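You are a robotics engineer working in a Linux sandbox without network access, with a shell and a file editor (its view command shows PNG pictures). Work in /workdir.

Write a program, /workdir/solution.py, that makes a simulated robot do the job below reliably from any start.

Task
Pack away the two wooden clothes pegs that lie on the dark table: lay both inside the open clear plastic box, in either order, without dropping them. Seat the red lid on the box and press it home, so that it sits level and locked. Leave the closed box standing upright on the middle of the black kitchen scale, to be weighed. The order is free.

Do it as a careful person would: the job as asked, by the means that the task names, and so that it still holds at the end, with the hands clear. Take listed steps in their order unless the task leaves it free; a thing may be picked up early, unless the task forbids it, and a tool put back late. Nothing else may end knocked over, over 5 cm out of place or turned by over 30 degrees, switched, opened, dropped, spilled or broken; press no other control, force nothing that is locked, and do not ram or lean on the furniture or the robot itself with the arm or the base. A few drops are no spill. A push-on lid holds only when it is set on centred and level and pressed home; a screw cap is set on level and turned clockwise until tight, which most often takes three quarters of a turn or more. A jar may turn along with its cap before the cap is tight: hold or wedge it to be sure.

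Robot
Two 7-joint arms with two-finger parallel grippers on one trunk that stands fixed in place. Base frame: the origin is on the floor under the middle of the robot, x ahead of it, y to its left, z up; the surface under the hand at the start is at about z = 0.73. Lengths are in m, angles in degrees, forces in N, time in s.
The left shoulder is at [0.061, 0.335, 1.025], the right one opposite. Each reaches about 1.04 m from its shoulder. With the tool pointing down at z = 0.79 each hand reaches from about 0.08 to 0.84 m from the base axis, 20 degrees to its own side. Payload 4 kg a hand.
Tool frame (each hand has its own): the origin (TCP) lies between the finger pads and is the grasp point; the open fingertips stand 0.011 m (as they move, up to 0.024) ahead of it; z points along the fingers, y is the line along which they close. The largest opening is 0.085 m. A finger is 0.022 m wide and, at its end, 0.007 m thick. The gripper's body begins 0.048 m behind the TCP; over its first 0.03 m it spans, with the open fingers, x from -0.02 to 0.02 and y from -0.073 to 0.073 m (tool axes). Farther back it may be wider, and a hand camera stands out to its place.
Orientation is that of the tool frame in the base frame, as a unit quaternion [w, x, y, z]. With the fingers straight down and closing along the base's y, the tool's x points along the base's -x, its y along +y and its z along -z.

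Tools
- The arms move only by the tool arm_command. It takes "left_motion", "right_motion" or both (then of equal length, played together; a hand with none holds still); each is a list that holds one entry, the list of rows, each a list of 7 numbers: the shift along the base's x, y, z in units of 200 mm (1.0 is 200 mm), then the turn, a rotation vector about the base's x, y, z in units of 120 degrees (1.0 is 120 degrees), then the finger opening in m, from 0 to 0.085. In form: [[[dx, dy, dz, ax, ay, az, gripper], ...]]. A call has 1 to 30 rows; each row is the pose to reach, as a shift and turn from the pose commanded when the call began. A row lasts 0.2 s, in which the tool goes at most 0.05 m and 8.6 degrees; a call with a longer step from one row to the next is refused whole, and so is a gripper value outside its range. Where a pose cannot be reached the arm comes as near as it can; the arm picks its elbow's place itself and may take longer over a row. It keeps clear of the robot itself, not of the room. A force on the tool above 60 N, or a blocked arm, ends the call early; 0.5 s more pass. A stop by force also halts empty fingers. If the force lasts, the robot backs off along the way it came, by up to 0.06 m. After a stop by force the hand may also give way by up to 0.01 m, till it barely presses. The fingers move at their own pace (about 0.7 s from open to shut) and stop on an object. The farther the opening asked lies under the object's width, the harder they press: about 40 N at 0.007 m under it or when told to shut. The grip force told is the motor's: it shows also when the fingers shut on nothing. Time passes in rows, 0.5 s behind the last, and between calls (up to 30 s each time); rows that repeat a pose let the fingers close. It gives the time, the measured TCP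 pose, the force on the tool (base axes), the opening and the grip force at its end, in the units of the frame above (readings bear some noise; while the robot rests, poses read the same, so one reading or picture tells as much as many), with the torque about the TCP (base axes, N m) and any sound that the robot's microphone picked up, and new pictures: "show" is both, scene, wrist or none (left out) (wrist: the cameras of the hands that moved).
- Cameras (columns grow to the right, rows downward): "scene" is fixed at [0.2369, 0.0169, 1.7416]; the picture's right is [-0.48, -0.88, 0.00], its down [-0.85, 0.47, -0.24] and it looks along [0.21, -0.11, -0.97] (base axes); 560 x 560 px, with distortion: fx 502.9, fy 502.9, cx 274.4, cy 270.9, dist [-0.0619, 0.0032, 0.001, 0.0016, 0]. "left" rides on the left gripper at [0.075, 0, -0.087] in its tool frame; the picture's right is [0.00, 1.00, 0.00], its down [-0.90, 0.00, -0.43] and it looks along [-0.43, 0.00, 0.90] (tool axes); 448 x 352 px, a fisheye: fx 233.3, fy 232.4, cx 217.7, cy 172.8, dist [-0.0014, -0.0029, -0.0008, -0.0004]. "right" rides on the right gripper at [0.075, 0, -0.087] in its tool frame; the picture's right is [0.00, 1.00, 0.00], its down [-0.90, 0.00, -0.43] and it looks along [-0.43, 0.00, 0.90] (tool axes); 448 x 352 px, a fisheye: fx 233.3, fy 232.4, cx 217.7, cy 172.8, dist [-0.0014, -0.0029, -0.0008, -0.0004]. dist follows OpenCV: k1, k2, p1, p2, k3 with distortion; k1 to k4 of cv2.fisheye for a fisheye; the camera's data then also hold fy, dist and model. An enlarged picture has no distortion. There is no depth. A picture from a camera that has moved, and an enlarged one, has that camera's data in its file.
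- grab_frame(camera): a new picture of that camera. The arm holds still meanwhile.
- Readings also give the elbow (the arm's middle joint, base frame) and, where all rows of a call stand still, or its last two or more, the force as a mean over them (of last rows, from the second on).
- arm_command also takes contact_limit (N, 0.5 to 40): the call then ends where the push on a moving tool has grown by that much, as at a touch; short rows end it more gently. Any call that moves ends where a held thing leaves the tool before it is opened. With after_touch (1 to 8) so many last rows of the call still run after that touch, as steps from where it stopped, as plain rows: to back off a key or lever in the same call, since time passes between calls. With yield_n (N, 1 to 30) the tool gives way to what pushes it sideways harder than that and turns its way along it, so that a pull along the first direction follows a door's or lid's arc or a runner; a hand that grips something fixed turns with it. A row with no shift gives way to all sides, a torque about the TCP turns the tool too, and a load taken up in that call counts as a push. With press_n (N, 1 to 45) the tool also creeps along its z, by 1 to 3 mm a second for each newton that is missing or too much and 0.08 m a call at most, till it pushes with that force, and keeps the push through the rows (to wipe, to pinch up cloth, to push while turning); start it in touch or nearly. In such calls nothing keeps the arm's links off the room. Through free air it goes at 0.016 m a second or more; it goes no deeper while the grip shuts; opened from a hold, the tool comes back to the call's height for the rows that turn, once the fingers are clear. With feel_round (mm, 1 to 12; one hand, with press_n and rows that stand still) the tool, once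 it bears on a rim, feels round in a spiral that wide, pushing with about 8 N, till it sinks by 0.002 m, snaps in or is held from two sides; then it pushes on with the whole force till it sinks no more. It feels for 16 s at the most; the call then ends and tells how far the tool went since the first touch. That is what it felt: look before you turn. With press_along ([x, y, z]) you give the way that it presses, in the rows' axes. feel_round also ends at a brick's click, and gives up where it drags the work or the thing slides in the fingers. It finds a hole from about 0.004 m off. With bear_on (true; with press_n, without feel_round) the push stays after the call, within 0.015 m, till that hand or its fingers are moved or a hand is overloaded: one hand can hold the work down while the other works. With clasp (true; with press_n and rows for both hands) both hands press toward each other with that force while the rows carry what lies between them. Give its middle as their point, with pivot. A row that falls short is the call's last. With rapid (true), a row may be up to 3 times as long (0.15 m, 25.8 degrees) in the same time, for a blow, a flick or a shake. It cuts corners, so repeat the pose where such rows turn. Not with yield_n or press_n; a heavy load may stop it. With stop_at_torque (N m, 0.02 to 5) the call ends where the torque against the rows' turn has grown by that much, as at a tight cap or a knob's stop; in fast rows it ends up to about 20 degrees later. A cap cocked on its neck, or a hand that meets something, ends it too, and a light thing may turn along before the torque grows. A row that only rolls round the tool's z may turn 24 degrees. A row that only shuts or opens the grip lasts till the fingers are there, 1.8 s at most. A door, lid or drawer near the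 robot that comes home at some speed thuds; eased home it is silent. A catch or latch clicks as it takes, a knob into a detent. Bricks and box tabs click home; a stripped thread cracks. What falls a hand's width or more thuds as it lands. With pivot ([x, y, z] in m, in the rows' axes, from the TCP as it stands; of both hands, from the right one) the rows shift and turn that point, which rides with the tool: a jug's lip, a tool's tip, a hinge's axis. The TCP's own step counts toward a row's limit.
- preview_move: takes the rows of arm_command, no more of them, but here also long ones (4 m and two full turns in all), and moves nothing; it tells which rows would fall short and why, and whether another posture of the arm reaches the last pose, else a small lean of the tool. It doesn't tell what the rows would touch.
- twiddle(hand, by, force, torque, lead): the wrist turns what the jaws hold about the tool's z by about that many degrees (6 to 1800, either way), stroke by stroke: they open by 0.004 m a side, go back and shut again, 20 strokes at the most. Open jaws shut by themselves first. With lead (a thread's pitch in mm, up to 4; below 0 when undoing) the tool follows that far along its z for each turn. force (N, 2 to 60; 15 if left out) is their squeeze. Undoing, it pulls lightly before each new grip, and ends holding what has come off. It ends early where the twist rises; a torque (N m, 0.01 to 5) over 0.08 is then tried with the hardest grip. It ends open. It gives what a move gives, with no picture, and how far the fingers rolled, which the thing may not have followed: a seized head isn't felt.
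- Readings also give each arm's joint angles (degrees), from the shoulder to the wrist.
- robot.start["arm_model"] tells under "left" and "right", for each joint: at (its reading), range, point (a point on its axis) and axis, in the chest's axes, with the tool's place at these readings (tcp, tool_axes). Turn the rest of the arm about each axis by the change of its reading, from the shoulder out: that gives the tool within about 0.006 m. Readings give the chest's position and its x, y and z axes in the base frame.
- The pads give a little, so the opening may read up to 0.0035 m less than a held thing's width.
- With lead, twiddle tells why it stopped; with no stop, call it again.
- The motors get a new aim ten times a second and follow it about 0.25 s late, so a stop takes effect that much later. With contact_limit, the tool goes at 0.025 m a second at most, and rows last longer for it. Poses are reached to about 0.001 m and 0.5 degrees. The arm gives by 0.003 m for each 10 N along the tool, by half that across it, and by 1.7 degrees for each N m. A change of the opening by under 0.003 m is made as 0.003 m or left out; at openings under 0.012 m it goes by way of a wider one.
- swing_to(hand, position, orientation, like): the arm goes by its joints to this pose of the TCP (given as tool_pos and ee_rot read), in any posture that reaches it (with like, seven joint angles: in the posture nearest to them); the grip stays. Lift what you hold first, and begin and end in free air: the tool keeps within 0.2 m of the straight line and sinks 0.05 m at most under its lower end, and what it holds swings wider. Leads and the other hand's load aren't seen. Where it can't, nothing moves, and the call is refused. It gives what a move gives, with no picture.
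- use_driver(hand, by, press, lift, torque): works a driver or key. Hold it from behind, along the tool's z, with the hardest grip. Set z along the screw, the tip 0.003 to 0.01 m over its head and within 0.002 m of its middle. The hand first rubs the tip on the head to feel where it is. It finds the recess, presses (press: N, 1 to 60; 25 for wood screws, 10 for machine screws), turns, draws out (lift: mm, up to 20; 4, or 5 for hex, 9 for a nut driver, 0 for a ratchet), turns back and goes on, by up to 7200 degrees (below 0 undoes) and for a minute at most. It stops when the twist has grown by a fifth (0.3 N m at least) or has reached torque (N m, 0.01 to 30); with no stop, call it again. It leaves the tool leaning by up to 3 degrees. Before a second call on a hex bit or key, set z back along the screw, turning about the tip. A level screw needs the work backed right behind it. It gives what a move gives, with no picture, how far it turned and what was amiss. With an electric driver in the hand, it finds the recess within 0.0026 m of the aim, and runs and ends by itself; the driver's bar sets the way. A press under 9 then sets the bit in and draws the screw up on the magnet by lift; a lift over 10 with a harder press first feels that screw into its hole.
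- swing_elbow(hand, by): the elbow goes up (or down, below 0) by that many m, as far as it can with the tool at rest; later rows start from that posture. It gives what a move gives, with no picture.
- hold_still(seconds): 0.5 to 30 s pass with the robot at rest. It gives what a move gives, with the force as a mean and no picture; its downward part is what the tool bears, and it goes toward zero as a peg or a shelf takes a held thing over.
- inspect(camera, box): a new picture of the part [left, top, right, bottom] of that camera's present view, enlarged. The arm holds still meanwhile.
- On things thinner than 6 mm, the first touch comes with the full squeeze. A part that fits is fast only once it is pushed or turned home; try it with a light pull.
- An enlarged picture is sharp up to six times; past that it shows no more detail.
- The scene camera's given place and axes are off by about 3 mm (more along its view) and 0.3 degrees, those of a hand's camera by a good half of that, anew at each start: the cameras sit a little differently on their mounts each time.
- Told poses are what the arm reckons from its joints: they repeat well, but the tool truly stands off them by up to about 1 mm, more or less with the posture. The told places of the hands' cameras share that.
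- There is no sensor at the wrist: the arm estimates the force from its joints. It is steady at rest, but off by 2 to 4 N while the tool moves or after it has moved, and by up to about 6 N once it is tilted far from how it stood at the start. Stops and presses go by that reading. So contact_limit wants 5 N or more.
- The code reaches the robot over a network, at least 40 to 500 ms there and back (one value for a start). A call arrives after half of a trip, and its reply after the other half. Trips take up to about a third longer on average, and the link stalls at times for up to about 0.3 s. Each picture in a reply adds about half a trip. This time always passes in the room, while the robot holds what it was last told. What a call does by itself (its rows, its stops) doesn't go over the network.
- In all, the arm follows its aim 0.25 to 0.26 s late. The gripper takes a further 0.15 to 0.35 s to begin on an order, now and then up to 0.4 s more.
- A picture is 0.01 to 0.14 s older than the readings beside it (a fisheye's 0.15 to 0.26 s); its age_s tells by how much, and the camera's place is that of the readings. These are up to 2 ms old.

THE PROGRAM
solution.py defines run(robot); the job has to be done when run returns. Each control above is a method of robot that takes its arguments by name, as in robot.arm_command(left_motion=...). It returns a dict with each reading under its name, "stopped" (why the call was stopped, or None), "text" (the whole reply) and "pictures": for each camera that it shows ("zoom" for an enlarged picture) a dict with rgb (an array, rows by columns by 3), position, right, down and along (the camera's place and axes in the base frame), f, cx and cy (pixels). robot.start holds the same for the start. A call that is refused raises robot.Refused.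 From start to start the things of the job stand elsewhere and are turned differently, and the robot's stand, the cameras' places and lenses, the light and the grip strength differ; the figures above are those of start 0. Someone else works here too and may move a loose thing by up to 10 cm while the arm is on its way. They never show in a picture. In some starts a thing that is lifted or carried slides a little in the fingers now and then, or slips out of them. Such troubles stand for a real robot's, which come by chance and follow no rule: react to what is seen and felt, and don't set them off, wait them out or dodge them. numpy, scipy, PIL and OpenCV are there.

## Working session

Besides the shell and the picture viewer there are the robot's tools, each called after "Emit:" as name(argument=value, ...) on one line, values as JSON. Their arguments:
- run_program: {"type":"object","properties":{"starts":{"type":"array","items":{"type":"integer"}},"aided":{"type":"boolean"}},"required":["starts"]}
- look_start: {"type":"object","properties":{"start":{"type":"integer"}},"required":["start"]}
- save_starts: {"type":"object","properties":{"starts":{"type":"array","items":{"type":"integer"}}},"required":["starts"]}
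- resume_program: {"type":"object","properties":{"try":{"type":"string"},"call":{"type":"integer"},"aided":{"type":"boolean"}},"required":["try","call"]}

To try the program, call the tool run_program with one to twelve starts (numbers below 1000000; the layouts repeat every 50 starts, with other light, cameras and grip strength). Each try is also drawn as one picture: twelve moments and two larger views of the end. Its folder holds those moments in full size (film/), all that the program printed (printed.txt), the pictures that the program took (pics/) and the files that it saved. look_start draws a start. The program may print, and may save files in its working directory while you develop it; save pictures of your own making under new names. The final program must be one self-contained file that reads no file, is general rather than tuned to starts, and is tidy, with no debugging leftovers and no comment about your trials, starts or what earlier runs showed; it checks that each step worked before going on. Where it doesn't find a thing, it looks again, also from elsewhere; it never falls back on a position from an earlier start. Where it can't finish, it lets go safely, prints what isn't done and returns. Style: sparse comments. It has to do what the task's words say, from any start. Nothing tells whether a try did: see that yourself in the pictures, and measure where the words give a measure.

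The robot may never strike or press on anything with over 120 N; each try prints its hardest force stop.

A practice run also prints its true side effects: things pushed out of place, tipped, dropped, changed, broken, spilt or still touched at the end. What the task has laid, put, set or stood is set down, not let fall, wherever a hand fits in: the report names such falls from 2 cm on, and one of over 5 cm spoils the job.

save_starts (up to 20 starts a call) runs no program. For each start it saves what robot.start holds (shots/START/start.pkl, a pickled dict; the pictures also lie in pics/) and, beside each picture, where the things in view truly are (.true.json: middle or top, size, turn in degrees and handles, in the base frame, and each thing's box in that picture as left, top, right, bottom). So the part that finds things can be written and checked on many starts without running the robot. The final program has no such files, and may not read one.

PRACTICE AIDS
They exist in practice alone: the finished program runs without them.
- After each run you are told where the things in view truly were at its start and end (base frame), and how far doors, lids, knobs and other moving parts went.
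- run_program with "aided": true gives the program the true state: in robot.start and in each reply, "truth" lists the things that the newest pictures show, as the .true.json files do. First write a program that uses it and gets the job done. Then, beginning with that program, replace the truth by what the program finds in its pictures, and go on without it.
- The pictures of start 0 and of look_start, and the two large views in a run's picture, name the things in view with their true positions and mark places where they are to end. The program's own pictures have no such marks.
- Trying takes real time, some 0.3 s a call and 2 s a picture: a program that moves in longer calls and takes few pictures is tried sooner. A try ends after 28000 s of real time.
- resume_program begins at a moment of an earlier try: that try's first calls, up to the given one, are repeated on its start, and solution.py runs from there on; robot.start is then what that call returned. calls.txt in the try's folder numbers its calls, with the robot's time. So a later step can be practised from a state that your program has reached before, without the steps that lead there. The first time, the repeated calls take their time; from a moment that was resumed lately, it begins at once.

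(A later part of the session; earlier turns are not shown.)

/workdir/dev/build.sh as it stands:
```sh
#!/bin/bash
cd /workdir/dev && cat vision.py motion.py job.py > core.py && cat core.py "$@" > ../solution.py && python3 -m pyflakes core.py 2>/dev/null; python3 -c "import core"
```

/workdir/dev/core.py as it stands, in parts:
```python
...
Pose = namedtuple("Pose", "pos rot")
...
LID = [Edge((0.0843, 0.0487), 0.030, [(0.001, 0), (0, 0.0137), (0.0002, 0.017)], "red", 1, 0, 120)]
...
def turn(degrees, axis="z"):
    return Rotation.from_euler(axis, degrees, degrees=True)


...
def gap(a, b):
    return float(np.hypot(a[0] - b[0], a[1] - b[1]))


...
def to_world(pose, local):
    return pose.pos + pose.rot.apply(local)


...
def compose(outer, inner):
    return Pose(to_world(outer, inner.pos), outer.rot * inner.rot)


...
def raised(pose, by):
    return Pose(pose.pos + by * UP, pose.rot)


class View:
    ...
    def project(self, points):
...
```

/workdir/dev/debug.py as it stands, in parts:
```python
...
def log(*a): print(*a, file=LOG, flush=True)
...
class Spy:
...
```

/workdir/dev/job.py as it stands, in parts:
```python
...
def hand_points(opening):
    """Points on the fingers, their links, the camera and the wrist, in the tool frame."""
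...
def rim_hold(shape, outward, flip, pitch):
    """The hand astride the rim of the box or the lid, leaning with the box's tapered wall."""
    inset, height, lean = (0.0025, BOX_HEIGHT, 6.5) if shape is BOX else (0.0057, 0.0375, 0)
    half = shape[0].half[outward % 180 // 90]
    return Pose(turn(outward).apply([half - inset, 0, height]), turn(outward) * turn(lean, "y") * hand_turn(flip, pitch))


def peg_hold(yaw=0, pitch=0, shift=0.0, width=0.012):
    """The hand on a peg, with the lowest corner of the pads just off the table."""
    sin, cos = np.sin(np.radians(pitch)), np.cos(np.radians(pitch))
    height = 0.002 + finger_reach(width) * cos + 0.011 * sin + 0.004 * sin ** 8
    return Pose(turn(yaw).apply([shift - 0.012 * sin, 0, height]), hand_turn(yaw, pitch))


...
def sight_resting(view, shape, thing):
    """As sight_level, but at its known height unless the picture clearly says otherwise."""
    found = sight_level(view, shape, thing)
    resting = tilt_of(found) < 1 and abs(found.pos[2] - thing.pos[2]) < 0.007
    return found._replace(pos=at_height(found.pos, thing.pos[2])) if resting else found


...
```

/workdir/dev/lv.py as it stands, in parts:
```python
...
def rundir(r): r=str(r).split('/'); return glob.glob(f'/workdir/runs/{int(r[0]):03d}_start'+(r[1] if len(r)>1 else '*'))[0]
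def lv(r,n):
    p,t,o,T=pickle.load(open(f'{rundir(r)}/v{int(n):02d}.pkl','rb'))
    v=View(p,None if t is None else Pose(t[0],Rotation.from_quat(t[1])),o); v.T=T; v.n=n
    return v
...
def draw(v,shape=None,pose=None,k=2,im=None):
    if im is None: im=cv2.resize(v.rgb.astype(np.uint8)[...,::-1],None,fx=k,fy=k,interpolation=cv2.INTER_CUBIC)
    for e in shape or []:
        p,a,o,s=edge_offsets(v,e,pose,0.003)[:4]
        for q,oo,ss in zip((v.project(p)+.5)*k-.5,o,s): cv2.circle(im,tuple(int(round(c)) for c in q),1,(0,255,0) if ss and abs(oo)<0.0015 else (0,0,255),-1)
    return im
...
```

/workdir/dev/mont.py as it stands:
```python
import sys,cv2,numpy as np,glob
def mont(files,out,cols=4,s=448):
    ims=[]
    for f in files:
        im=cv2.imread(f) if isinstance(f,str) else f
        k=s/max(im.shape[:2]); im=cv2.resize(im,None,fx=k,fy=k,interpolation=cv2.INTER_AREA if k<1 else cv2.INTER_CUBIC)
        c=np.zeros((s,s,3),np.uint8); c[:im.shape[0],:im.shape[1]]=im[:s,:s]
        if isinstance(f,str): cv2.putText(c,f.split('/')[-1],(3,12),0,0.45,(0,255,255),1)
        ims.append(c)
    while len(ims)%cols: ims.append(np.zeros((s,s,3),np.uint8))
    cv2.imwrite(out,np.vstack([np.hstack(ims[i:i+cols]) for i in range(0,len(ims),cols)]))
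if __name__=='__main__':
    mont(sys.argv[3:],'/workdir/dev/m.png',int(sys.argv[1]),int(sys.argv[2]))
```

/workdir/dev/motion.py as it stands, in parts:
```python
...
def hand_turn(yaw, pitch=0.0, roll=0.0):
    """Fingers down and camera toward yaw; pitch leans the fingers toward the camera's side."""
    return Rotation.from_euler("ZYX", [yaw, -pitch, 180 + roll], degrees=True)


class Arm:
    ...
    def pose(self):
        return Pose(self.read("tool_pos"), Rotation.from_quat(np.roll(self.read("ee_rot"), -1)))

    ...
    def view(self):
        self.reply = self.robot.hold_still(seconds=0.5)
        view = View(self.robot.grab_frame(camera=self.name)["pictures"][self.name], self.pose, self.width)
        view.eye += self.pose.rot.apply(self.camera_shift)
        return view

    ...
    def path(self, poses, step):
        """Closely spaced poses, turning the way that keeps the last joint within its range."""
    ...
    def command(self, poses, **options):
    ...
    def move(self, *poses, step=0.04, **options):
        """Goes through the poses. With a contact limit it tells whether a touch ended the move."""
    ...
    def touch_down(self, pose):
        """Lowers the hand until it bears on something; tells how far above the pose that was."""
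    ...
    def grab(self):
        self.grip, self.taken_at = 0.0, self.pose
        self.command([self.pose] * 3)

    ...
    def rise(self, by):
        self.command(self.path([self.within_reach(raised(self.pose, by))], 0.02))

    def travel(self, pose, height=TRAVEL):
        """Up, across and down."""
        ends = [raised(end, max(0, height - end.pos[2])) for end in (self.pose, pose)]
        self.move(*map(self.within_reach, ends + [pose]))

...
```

```bash
cd /workdir; cat > dev/lg.sh <<'E'
#!/bin/bash
# lg.sh run start from to
awk -v a=$3 -v b=$4 '/^  #/{n=substr($1,2)+0} n>=a&&n<=b' /workdir/runs/$(printf %03d $1)_start$2/log.txt | sed -E 's/ J\[[^]]*\] E\[[^]]*\]//; s/ t[0-9]+\.[0-9] ([lr]) / \1 /; s/; the commanded pose.*//; s/ t0(\.0)?\b//g; s/ +/ /g; s/ the tool got//' | grep -v "=>" | cut -c1-${5:-200}
E
chmod +x dev/lg.sh; dev/lg.sh 17 24 132 145 | sed -E 's/peg\[[^]]*\] y\S+//g'; echo; dev/lg.sh 17 27 66 93 | grep -vE "stock|sight"| sed -E 's/(box|lid)\[[^]]*\] y\S+//g'; echo;  grep plan runs/017_start14/log.txt
```

```text
 #132 l n18 [0.6522, 0.0427, 0.8586] [-4.3 9.8 0.1] F[ 0 1 -1] w0.012
 TRUE  box[0.647, -0.021, 0.778] y176.0  lid[0.655, 0.085, 0.828] y176.0
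 sight v37 lid [0.6559 0.0859 0.8186] y-3.8.5 q0.83
 sight v37 box [ 0.6484 -0.0195 0.7478] y-3.5.4 q0.85
 #135 l n6 [0.6457, -0.0616, 0.8622] [-4.1 10.0 -0.3] F[ 1 -1 -1] w0.012
 TRUE  box[0.647, -0.021, 0.778] y176.0  lid[0.647, -0.02, 0.832] y176.0
 sight v38 lid [ 0.6482 -0.0198 0.8227] y-3.9.4 q0.82
 #138 l n22 [0.6453, -0.0621, 0.8452] [-4.7 10.0 4.6] F[2 0 0] w0.012
 #139 l n3 [0.6456, -0.0592, 0.843] [-3.9 10.1 -0.6] F[0 0 0] w0.012
 #140 l n11 [0.6459, -0.0599, 0.8393] [-3.8 10.1 -0.7] F[ 1 -1 1] w0.012 stopped in row 9 (left hand): TOUCH
 touch -0.8 z=0.8393
 #141 l n3 [0.6458, -0.0602, 0.8383] [-3.8 9.8 -0.3] F[1 0 0] w0.032
 #142 l n4 [0.6455, -0.0595, 0.9088] [-3.9 9.8 -0.4] F[ 1 -1 0] w0.032 heard: snap
 #143 l n19 [0.3505, 0.51, 1.0499] [-0.3 0.5 0.1] F[1 0 0] w0.032
 TRUE  box[0.648, -0.008, 0.778] y176.0 
 stock v39 miss=None scale [ 0.6278 -0.0201 0.73 ] y0.3 q0.66 box [ 0.6499 -0.0092 0.748 ] y174.8 lid [ 0.6499 -0.0092 0.8 ] y174.8 q0.99 pegs [] packed 2
STEP press_lid
 #145 r n15 [0.6475, -0.0383, 0.9295] [84.8 -0.2 -0.3] F[ 0 -1 0] w0.0852
 TRUE lid[0.649, -0.008, 0.809] y176.0
 sight v40 lid [ 0.6494 -0.0083 0.8003] y175.5.9 q1.00

 #67 r n21 [0.9724, -0.1011, 0.8612] [32.4 54.8 -0.2] F[0 1 1] w0.0848
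 TRUE peg[0.641, -0.081, 0.735] y-72.0  peg[0.986, -0.087, 0.735] y-58.0 
 #70 r n16 [0.9712, -0.0968, 0.7852] [32.5 55.5 -0.2] F[-1 0 2] w0.0848
 TRUE peg[0.641, -0.081, 0.735] y-72.0  peg[0.986, -0.087, 0.735] y-58.0 
 #73 r n12 [0.9705, -0.0972, 0.7502] [32.0 54.9 0.4] F[-1 0 2] w0.0848
 TRUE peg[0.641, -0.081, 0.735] y-72.0  peg[0.986, -0.087, 0.735] y-58.0 
 #76 r n3 [0.9708, -0.0964, 0.7524] [32.1 55.0 -0.1] F[-1 -1 5] w0.0
SETBACK <run_path>.Setback: the right hand is empty
 #77 r n3 [0.9703, -0.0966, 0.7998] [32.2 54.8 -0.1] F[0 1 2] w0.0
 #78 r n22 [0.3488, -0.4302, 1.0504] [-0.1 0.3 0.0] F[0 0 0] w0.0
 #79 r n1 [0.3513, -0.4306, 1.05] [0.0 -0.5 0.1] F[0 0 0] w0.0
 TRUE peg[0.641, -0.081, 0.735] y-72.0  peg[0.996, -0.086, 0.735] y-58.0 
STEP pack_peg
 plan right cost 10.81 hold [-0. -0.0184 0.0202] [ 90. -60. 180.] open 0.085 goal None
 #81 r n22 [0.9822, -0.0992, 0.8603] [32.0 60.1 -0.2] F[-1 0 2] w0.0851
 TRUE peg[0.641, -0.081, 0.735] y-72.0  peg[0.996, -0.086, 0.735] y-58.0 
 #84 r n16 [0.9803, -0.0967, 0.7851] [31.9 60.0 -0.1] F[0 0 2] w0.0851
 TRUE peg[0.641, -0.081, 0.735] y-72.0  peg[0.996, -0.086, 0.735] y-58.0 
 #87 r n12 [0.9813, -0.0962, 0.7503] [31.5 60.0 0.1] F[-1 1 2] w0.0851
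 TRUE peg[0.641, -0.081, 0.735] y-72.0  peg[0.996, -0.086, 0.735] y-58.0 
 #90 r n3 [0.9807, -0.096, 0.7512] [31.5 60.2 -0.0] F[0 1 4] w0.0
SETBACK <run_path>.Setback: the right hand is empty
 #91 r n3 [0.9805, -0.0958, 0.7999] [31.4 60.0 0.1] F[-1 0 3] w0.0
 #92 r n22 [0.3828, -0.4127, 1.0447] [1.7 3.4 -0.1] F[0 1 0] w0.0
 #93 r n2 [0.3501, -0.4296, 1.0499] [-0.1 0.1 0.3] F[2 0 0] w0.0
 TRUE peg[0.641, -0.081, 0.735] y-72.0  peg[1.029, -0.106, 0.735] y-44.0 
STEP pack_peg
 plan right cost 12.60 hold [-0.0218 -0.0218 0.0238] [ 45. -65. 180.] open 0.07150000000000001 goal None

  plan right cost 0.86 hold [-0.     -0.0425  0.061 ] [  -0.    0. -174.] open 0.038 goal [0.4818 0.0789 0.748 ] y0.1 t0.0
  plan right cost 4.51 hold [-0.0085  0.      0.0268] [  0. -45. 180.] open 0.04 goal None
  plan right cost 0.96 hold [-0.0085  0.      0.0268] [  0. -45. 180.] open 0.032100000000000004 goal [ 0.68 -0.08  0.73] y31.0 t0.0
  plan right cost 0.00 hold [0.     0.     0.0257] [  0.   0. 180.] open 0.04 goal [0.4839 0.0783 0.748 ] y-0.2 t0.0 q0.76
  plan right cost 0.02 hold [0.     0.     0.0257] [  0.   0. 180.] open 0.04 goal [0.4836 0.0784 0.748 ] y-0.2 t0.0 q0.75
  plan left cost 1.32 hold [-0.     -0.043   0.0375] [ -0.   0. 180.] open 0.038 goal [0.4838 0.0786 0.8   ] y-0.4 t0.0
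```

```bash
cd /workdir; dev/lg.sh 17 24 146 156 | grep -v sight; dev/lg.sh 17 23 160 168 | grep -v sight;  grep -n "sight.*peg" runs/017_start14/log.txt | cut -c1-60 | tail -3; cd dev; cat > t3.py <<'E'
from lv import *
ims=[]
for n in (22,23):
    v=lv('17/14',n); k=5 if n==22 else 2
    for src in (None,1):
        im=draw(v,k=k) if src is None else cv2.resize(np.dstack([v.bright*255]*3).astype(np.uint8),None,fx=k,fy=k)
        P=to_world(compose(Pose(np.array([.588,-.349,.73]),turn(19)),peg_hold()),hand_points(.04))
        for q in (v.project(P)+.5)*k: cv2.circle(im,tuple(int(c) for c in q),1,(0,255,0),-1)
        if n==22:
            c=(v.project([.62,-.38,.76])*k).astype(int); im=im[max(c[1]-350,0):c[1]+350,max(c[0]-450,0):c[0]+450]
        ims.append(im)
mont(ims,'m.png',2,640)
E
python3 t3.py
```

```text
 #148 r n2 [0.6502, -0.0082, 0.867] [84.8 -0.2 -0.3] F[ 1 -1 0] w0.0
 TRUE lid[0.649, -0.008, 0.809] y176.0
 #151 r n8 [0.6493, -0.0087, 0.8448] [84.8 -0.2 -0.1] F[ 1 -2 1] w0.0
 #152 r n15 [0.6492, -0.0089, 0.8368] [84.8 -0.2 -0.3] F[ 1 -1 2] w0.0 stopped in row 11 (right hand): TOUCH
 touch -0.2 z=0.8368
 #153 r n12 [0.6511, -0.0075, 0.8364] [84.8 0.1 -0.7] F[-2 -3 19] w0.0
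 #154 r n4 [0.6493, -0.0083, 0.8813] [84.8 -0.2 -0.2] F[ 0 -1 1] w0.0
 #155 r n17 [0.3499, -0.4303, 1.0507] [-0.3 0.2 0.3] F[ 1 -1 1] w0.0
 TRUE
 stock v42 miss=None scale [ 0.6278 -0.0199 0.73 ] y0.3 q0.65 box [ 0.6505 -0.0085 0.748 ] y175.0 lid [ 0.6505 -0.0085 0.8 ] y175.0 q1.00 pegs [] packed 2
STEP None
cpu 37.914934986
 #160 l n2 [0.57, 0.1126, 0.867] [-92.6 -0.2 -0.3] F[ 0 2 -2] w0.0
 TRUE peg[0.553, 0.112, 0.757] y45.0 box[0.57, 0.111, 0.778] y-3.0 peg[0.589, 0.111, 0.757] y-135.0 lid[0.57, 0.112, 0.809] y177.0
 #163 l n8 [0.5701, 0.1123, 0.8453] [-93.0 0.0 -0.2] F[1 2 0] w0.0
 #164 l n16 [0.5708, 0.1125, 0.8372] [-93.0 -0.1 -0.1] F[-1 2 0] w0.0 stopped in row 11 (left hand): TOUCH
 touch 0.2 z=0.8372
 #165 l n12 [0.5714, 0.1122, 0.8352] [-93.0 0.2 0.3] F[-5 4 20] w0.0 heard: snap
 #166 l n3 [0.5697, 0.1125, 0.8825] [-93.0 -0.0 0.0] F[ 0 2 -2] w0.0
 #167 l n16 [0.3503, 0.5106, 1.0495] [0.3 0.3 0.3] F[ 1 0 -2] w0.0
 TRUE peg[0.554, 0.112, 0.757] y45.0 box[0.571, 0.111, 0.778] y-3.0 peg[0.589, 0.111, 0.757] y-135.0
 stock v45 miss=None scale [0.5498 0.1104 0.73 ] y0.1 q0.76 box [0.5714 0.1121 0.748 ] y-2.7 lid [0.5714 0.1121 0.8 ] y-2.7 q1.00 pegs [] packed 2
STEP None
cpu 43.97598102
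114:   sight v24 peg [ 0.5877 -0.3487  0.73  ] y18.4 t0.0 q0
117:   sight v25 peg [ 0.5866 -0.3492  0.73  ] y19.0 t0.0 q0
120:   sight v26 peg [ 0.5857 -0.3496  0.73  ] y19.2 t0.0 q0
```

View /workdir/dev/m.png

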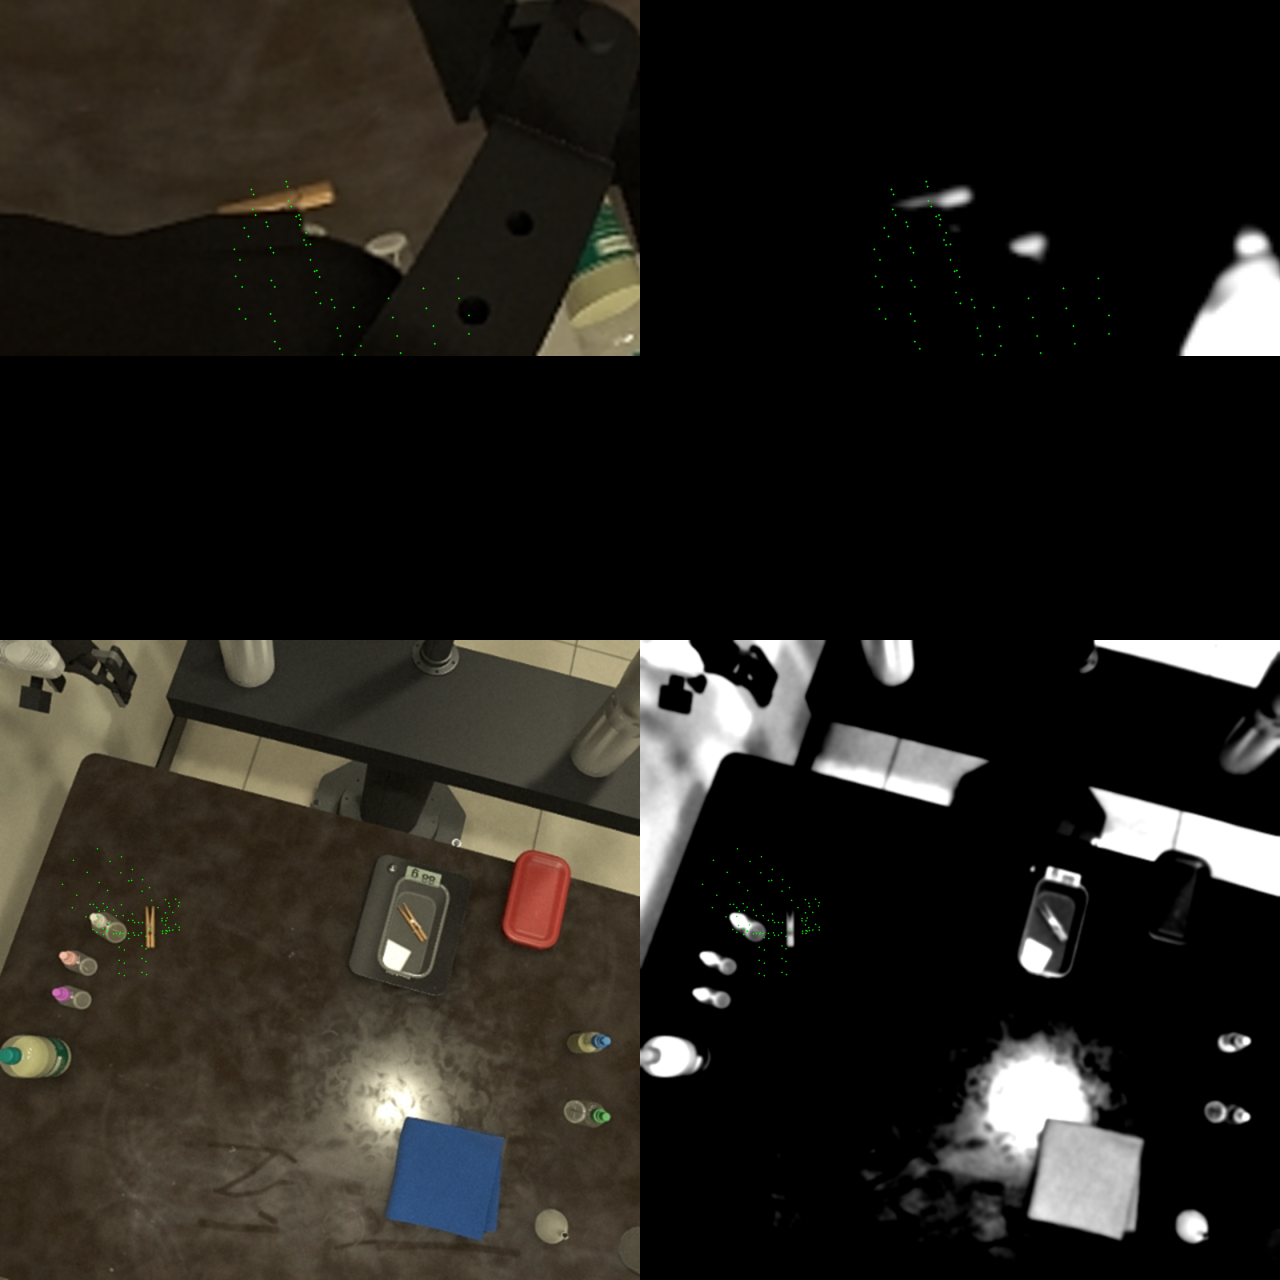

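```bash
cd /workdir/dev; tail -3 ../runs/017_start24/calls.txt | cut -c1-100; cat > x1.py <<'E'

def run(robot):
    robot = Spy(robot)
    arm = Arm(robot, "right", -1)
    pose = Pose(np.array([0.6495, -0.008, 0.837]), hand_turn(85))
    arm.grip = 0.0
    arm.travel(raised(pose, 0.03)); arm.view()
    arm.touch_down(pose)
    for f in (20, 30, 40):
        arm.command([arm.pose] * 12, press_n=f)
    arm.rise(0.04); arm.view()
    lid = Pose(np.array([0.6495, -0.008, 0.80]), turn(-4))
    hold = rim_hold(LID, 270, 90, 0)
    arm.grip = 0.038
    arm.move(raised(compose(lid, hold), 0.035))
    lid = sight_resting(arm.view(), LID, lid)
    arm.move(raised(compose(lid, hold), 0.03))
    arm.touch_down(raised(compose(lid, hold), -0.002)); arm.rise(0.0015); arm.grab(); arm.rise(0.012); arm.view()
E
./build.sh debug.py x1.py
```

```text
154 314.6 s arm_command
155 318.6 s arm_command
156 318.6 s grab_frame
```

Emit:
resume_program(try="017_start24", call=155, aided=true)

```text
start 24: the program ran to its end; ended at 355 s after 22 calls; force stops 0; side effects: kit box/cap is still touched; picture: runs/018_start24/film.png
truly, at the start (base frame, m): clothes peg middle [0.814, -0.117, 0.735], turned -173.0 degrees; kit box middle [0.607, -0.238, 0.76], turned -156.0 degrees; clothes peg middle [0.971, -0.193, 0.735], turned -74.0 degrees; kitchen scale pan top [0.645, -0.02, 0.748], turned -90.0 degrees; white spray button middle [0.662, -0.505, 0.839], slid to -0.0 (shut 0.0, open 0.005); lid middle [0.41, 0.18, 0.738], turned 180.0 degrees; white spray head middle [0.662, -0.505, 0.807], turned 70.0 degrees; kitchen scale tare button middle [0.541, -0.075, 0.749], slid to -0.0 (shut 0.0, open 0.002); white-topped spray bottle middle [0.662, -0.505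, 0.777], turned 70.0 degrees; pink spray button middle [0.732, -0.532, 0.837], slid to -0.0 (shut 0.0, open 0.005); kitchen scale middle [0.627, -0.02, 0.739], turned -90.0 degrees; pink spray head middle [0.732, -0.532, 0.805], turned -140.0 degrees; purple spray button middle [0.789, -0.523, 0.837], slid to -0.0 (shut 0.0, open 0.005); pink-topped spray bottle middle [0.732, -0.532, 0.776], turned -140.0 degrees; purple spray head middle [0.789, -0.523, 0.805], turned -30.0 degrees; purple-topped spray bottle middle [0.789, -0.523, 0.776], turned -30.0 degrees
truly, at the end (base frame, m): clothes peg middle [0.632, -0.008, 0.768], turned -132.0 degrees; kit box middle [0.65, -0.008, 0.79], turned 176.0 degrees; clothes peg middle [0.669, -0.012, 0.768], turned 44.0 degrees; kitchen scale pan top [0.645, -0.02, 0.748], turned -90.0 degrees; lid middle [0.65, -0.008, 0.82], turned 176.0 degrees; kitchen scale middle [0.627, -0.02, 0.739], turned -90.0 degrees; kitchen scale tare button middle [0.541, -0.075, 0.749], slid to -0.0 (shut 0.0, open 0.002); folded duster middle [0.899, 0.135, 0.741], its own corners [[0.976, 0.216, 0.733], [0.966, 0.219, 0.739], [0.96, 0.231, 0.742], [0.977, 0.21, 0.75]], 27% lying open; blue spray button middle [0.747, 0.3, 0.837], slid to -0.0 (shut 0.0, open 0.005); blue spray head middle [0.747, 0.3, 0.805], turned 0.0 degrees; blue-topped spray bottle middle [0.747, 0.3, 0.776], turned 0.0 degrees; green spray button middle [0.857, 0.32, 0.839], slid to -0.0 (shut 0.0, open 0.005); green spray head middle [0.857, 0.32, 0.807], turned -120.0 degrees; green-topped spray bottle middle [0.857, 0.32, 0.777], turned -120.0 degrees
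truly, parts that move: white spray button slides from 0 (shut) to 5 (open) mm: -0 at the start, -0 to -0 on the way, -0 at the end; kitchen scale tare button slides from 0 (shut) to 2 (open) mm: -0 at the start, -0 to -0 on the way, -0 at the end; pink spray button slides from 0 (shut) to 5 (open) mm: -0 at the start, -0 to -0 on the way, -0 at the end; purple spray button slides from 0 (shut) to 5 (open) mm: -0 at the start, -0 to -0 on the way, -0 at the end; blue spray button slides from 0 (shut) to 5 (open) mm: -0 at the start, -0 to -0 on the way, -0 at the end; green spray button slides from 0 (shut) to 5 (open) mm: -0 at the start, -0 to -0 on the way, -0 at the end; flip lid of the solution bottle turns from 0 (shut) to 150 (open) degrees: -0 at the start, -0 to -0 on the way, -0 at the end
```

```bash
cd /workdir; ls runs | tail -1; sed -E 's/ J\[[^]]*\] E\[[^]]*\]//' runs/018*/log.txt | cut -c1-170
```

```text
018_start24
  #1 t322.6 r n17 [0.65, -0.0074, 0.8684] [85.4 0.1 -0.4] F[ 1 -1  1] w0.0
     TRUE peg[0.632, -0.005, 0.757] y-132.0 t0 box[0.649, -0.007, 0.778] y176.0 t0 peg[0.669, -0.009, 0.757] y44.0 t0 lid[0.65, -0.007, 0.809] y176.0 t0
  #4 t326.0 r n8 [0.6491, -0.0078, 0.8442] [85.1 -0.2 -0.0] F[ 0 -2  0] w0.0
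  #5 t328.9 r n15 [0.6494, -0.0082, 0.8369] [85.1 -0.2 -0.0] F[ 1 -1  1] w0.0 stopped in row 12 (right hand): TOUCH the tool got
   touch -0.1 z=0.8369
  #6 t331.8 r n12 [0.6513, -0.0068, 0.8363] [85.1 0.2 -0.6] F[-2 -4 19] w0.0
  #7 t334.8 r n12 [0.6524, -0.0063, 0.8363] [85.1 0.3 -0.9] F[-5 -5 30] w0.0
  #8 t337.8 r n12 [0.6536, -0.0056, 0.8363] [85.1 0.4 -1.3] F[-6 -6 40] w0.0
  #9 t339.1 r n3 [0.6496, -0.0078, 0.844] [85.1 -0.1 -0.1] F[1 0 1] w0.0
     TRUE peg[0.632, -0.004, 0.757] y-132.0 t0 box[0.65, -0.006, 0.778] y176.0 t0 peg[0.67, -0.008, 0.757] y44.0 t0 lid[0.65, -0.006, 0.809] y176.0 t0
  #12 t343.3 r n12 [0.6467, -0.0513, 0.8725] [-4.0 0.5 0.2] F[ 1 -1  0] w0.038
     TRUE peg[0.632, -0.004, 0.757] y-132.0 t0 box[0.65, -0.006, 0.778] y176.0 t0 peg[0.67, -0.008, 0.757] y44.0 t0 lid[0.65, -0.006, 0.809] y176.0 t0
   sight v2 lid [ 0.6534 -0.0076  0.7978] y-4.5 t0.6 q1.00
      => [ 0.6533 -0.0076  0.7976] y-4.4 t0.0 q1.00
  #15 t345.4 r n1 [0.6502, -0.0507, 0.8679] [-4.4 -0.2 -0.1] F[ 0 -1  0] w0.038
  #16 t347.9 r n9 [0.6495, -0.0503, 0.8433] [-4.4 -0.3 -0.1] F[1 0 1] w0.038
  #17 t350.7 r n15 [0.6502, -0.0497, 0.8358] [-4.4 0.1 0.1] F[1 0 2] w0.038 stopped in row 11 (right hand): TOUCH the tool got
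   touch 0.3 z=0.8358
  #18 t351.4 r n1 [0.649, -0.0502, 0.8359] [-4.4 0.1 0.1] F[ 1 -1  0] w0.038
  #19 t353.2 r n3 [0.6494, -0.0499, 0.8371] [-4.4 0.2 0.2] F[1 0 3] w0.012
  #20 t354.1 r n1 [0.6491, -0.0506, 0.8484] [-4.4 0.1 0.0] F[1 0 0] w0.012
     TRUE peg[0.632, -0.008, 0.768] y-132.0 t0 box[0.65, -0.008, 0.79] y176.0 t0 peg[0.669, -0.012, 0.768] y44.0 t0 lid[0.65, -0.008, 0.82] y176.0 t0
```

```bash
cd /workdir/dev; cat > t3.py <<'E'
from lv import *
import os
ims=[]
for r,b in (('17/14',(.612,-.405)),('17/15',(.612,-.455)),('16/37',(.68,-.48)),('17/39',(.75,-.48)),('15/16',(.63,-.43)),('16/17',(.65,-.41))):
    vs=[lv(r,n) for n in range(3,40) if os.path.exists(f'{rundir(r)}/v{n:02d}.pkl')]
    v=min([v for v in vs if v.tool],key=lambda v:gap(v.eye,b)-v.eye[2])
    print(r,v.n,v.eye); ims.append(draw(v))
mont(ims,'m.png',3,560)
E
python3 t3.py; cat mont.py
```

```text
17/14 24 [ 0.6591 -0.3229  0.9536]
17/15 14 [ 0.6581 -0.3025  0.9527]
16/37 27 [ 0.6508 -0.315   0.9531]
17/39 9 [ 0.795  -0.2695  0.9874]
15/16 18 [ 0.6127 -0.4736  0.9603]
16/17 31 [ 0.7513 -0.3329  0.9531]
import sys,cv2,numpy as np,glob
def mont(files,out,cols=4,s=448):
    ims=[]
    for f in files:
        im=cv2.imread(f) if isinstance(f,str) else f
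        k=s/max(im.shape[:2]); im=cv2.resize(im,None,fx=k,fy=k,interpolation=cv2.INTER_AREA if k<1 else cv2.INTER_CUBIC)
        c=np.zeros((s,s,3),np.uint8); c[:im.shape[0],:im.shape[1]]=im[:s,:s]
        if isinstance(f,str): cv2.putText(c,f.split('/')[-1],(3,12),0,0.45,(0,255,255),1)
        ims.append(c)
    while len(ims)%cols: ims.append(np.zeros((s,s,3),np.uint8))
    cv2.imwrite(out,np.vstack([np.hstack(ims[i:i+cols]) for i in range(0,len(ims),cols)]))
if __name__=='__main__':
    mont(sys.argv[3:],'/workdir/dev/m.png',int(sys.argv[1]),int(sys.argv[2]))
```

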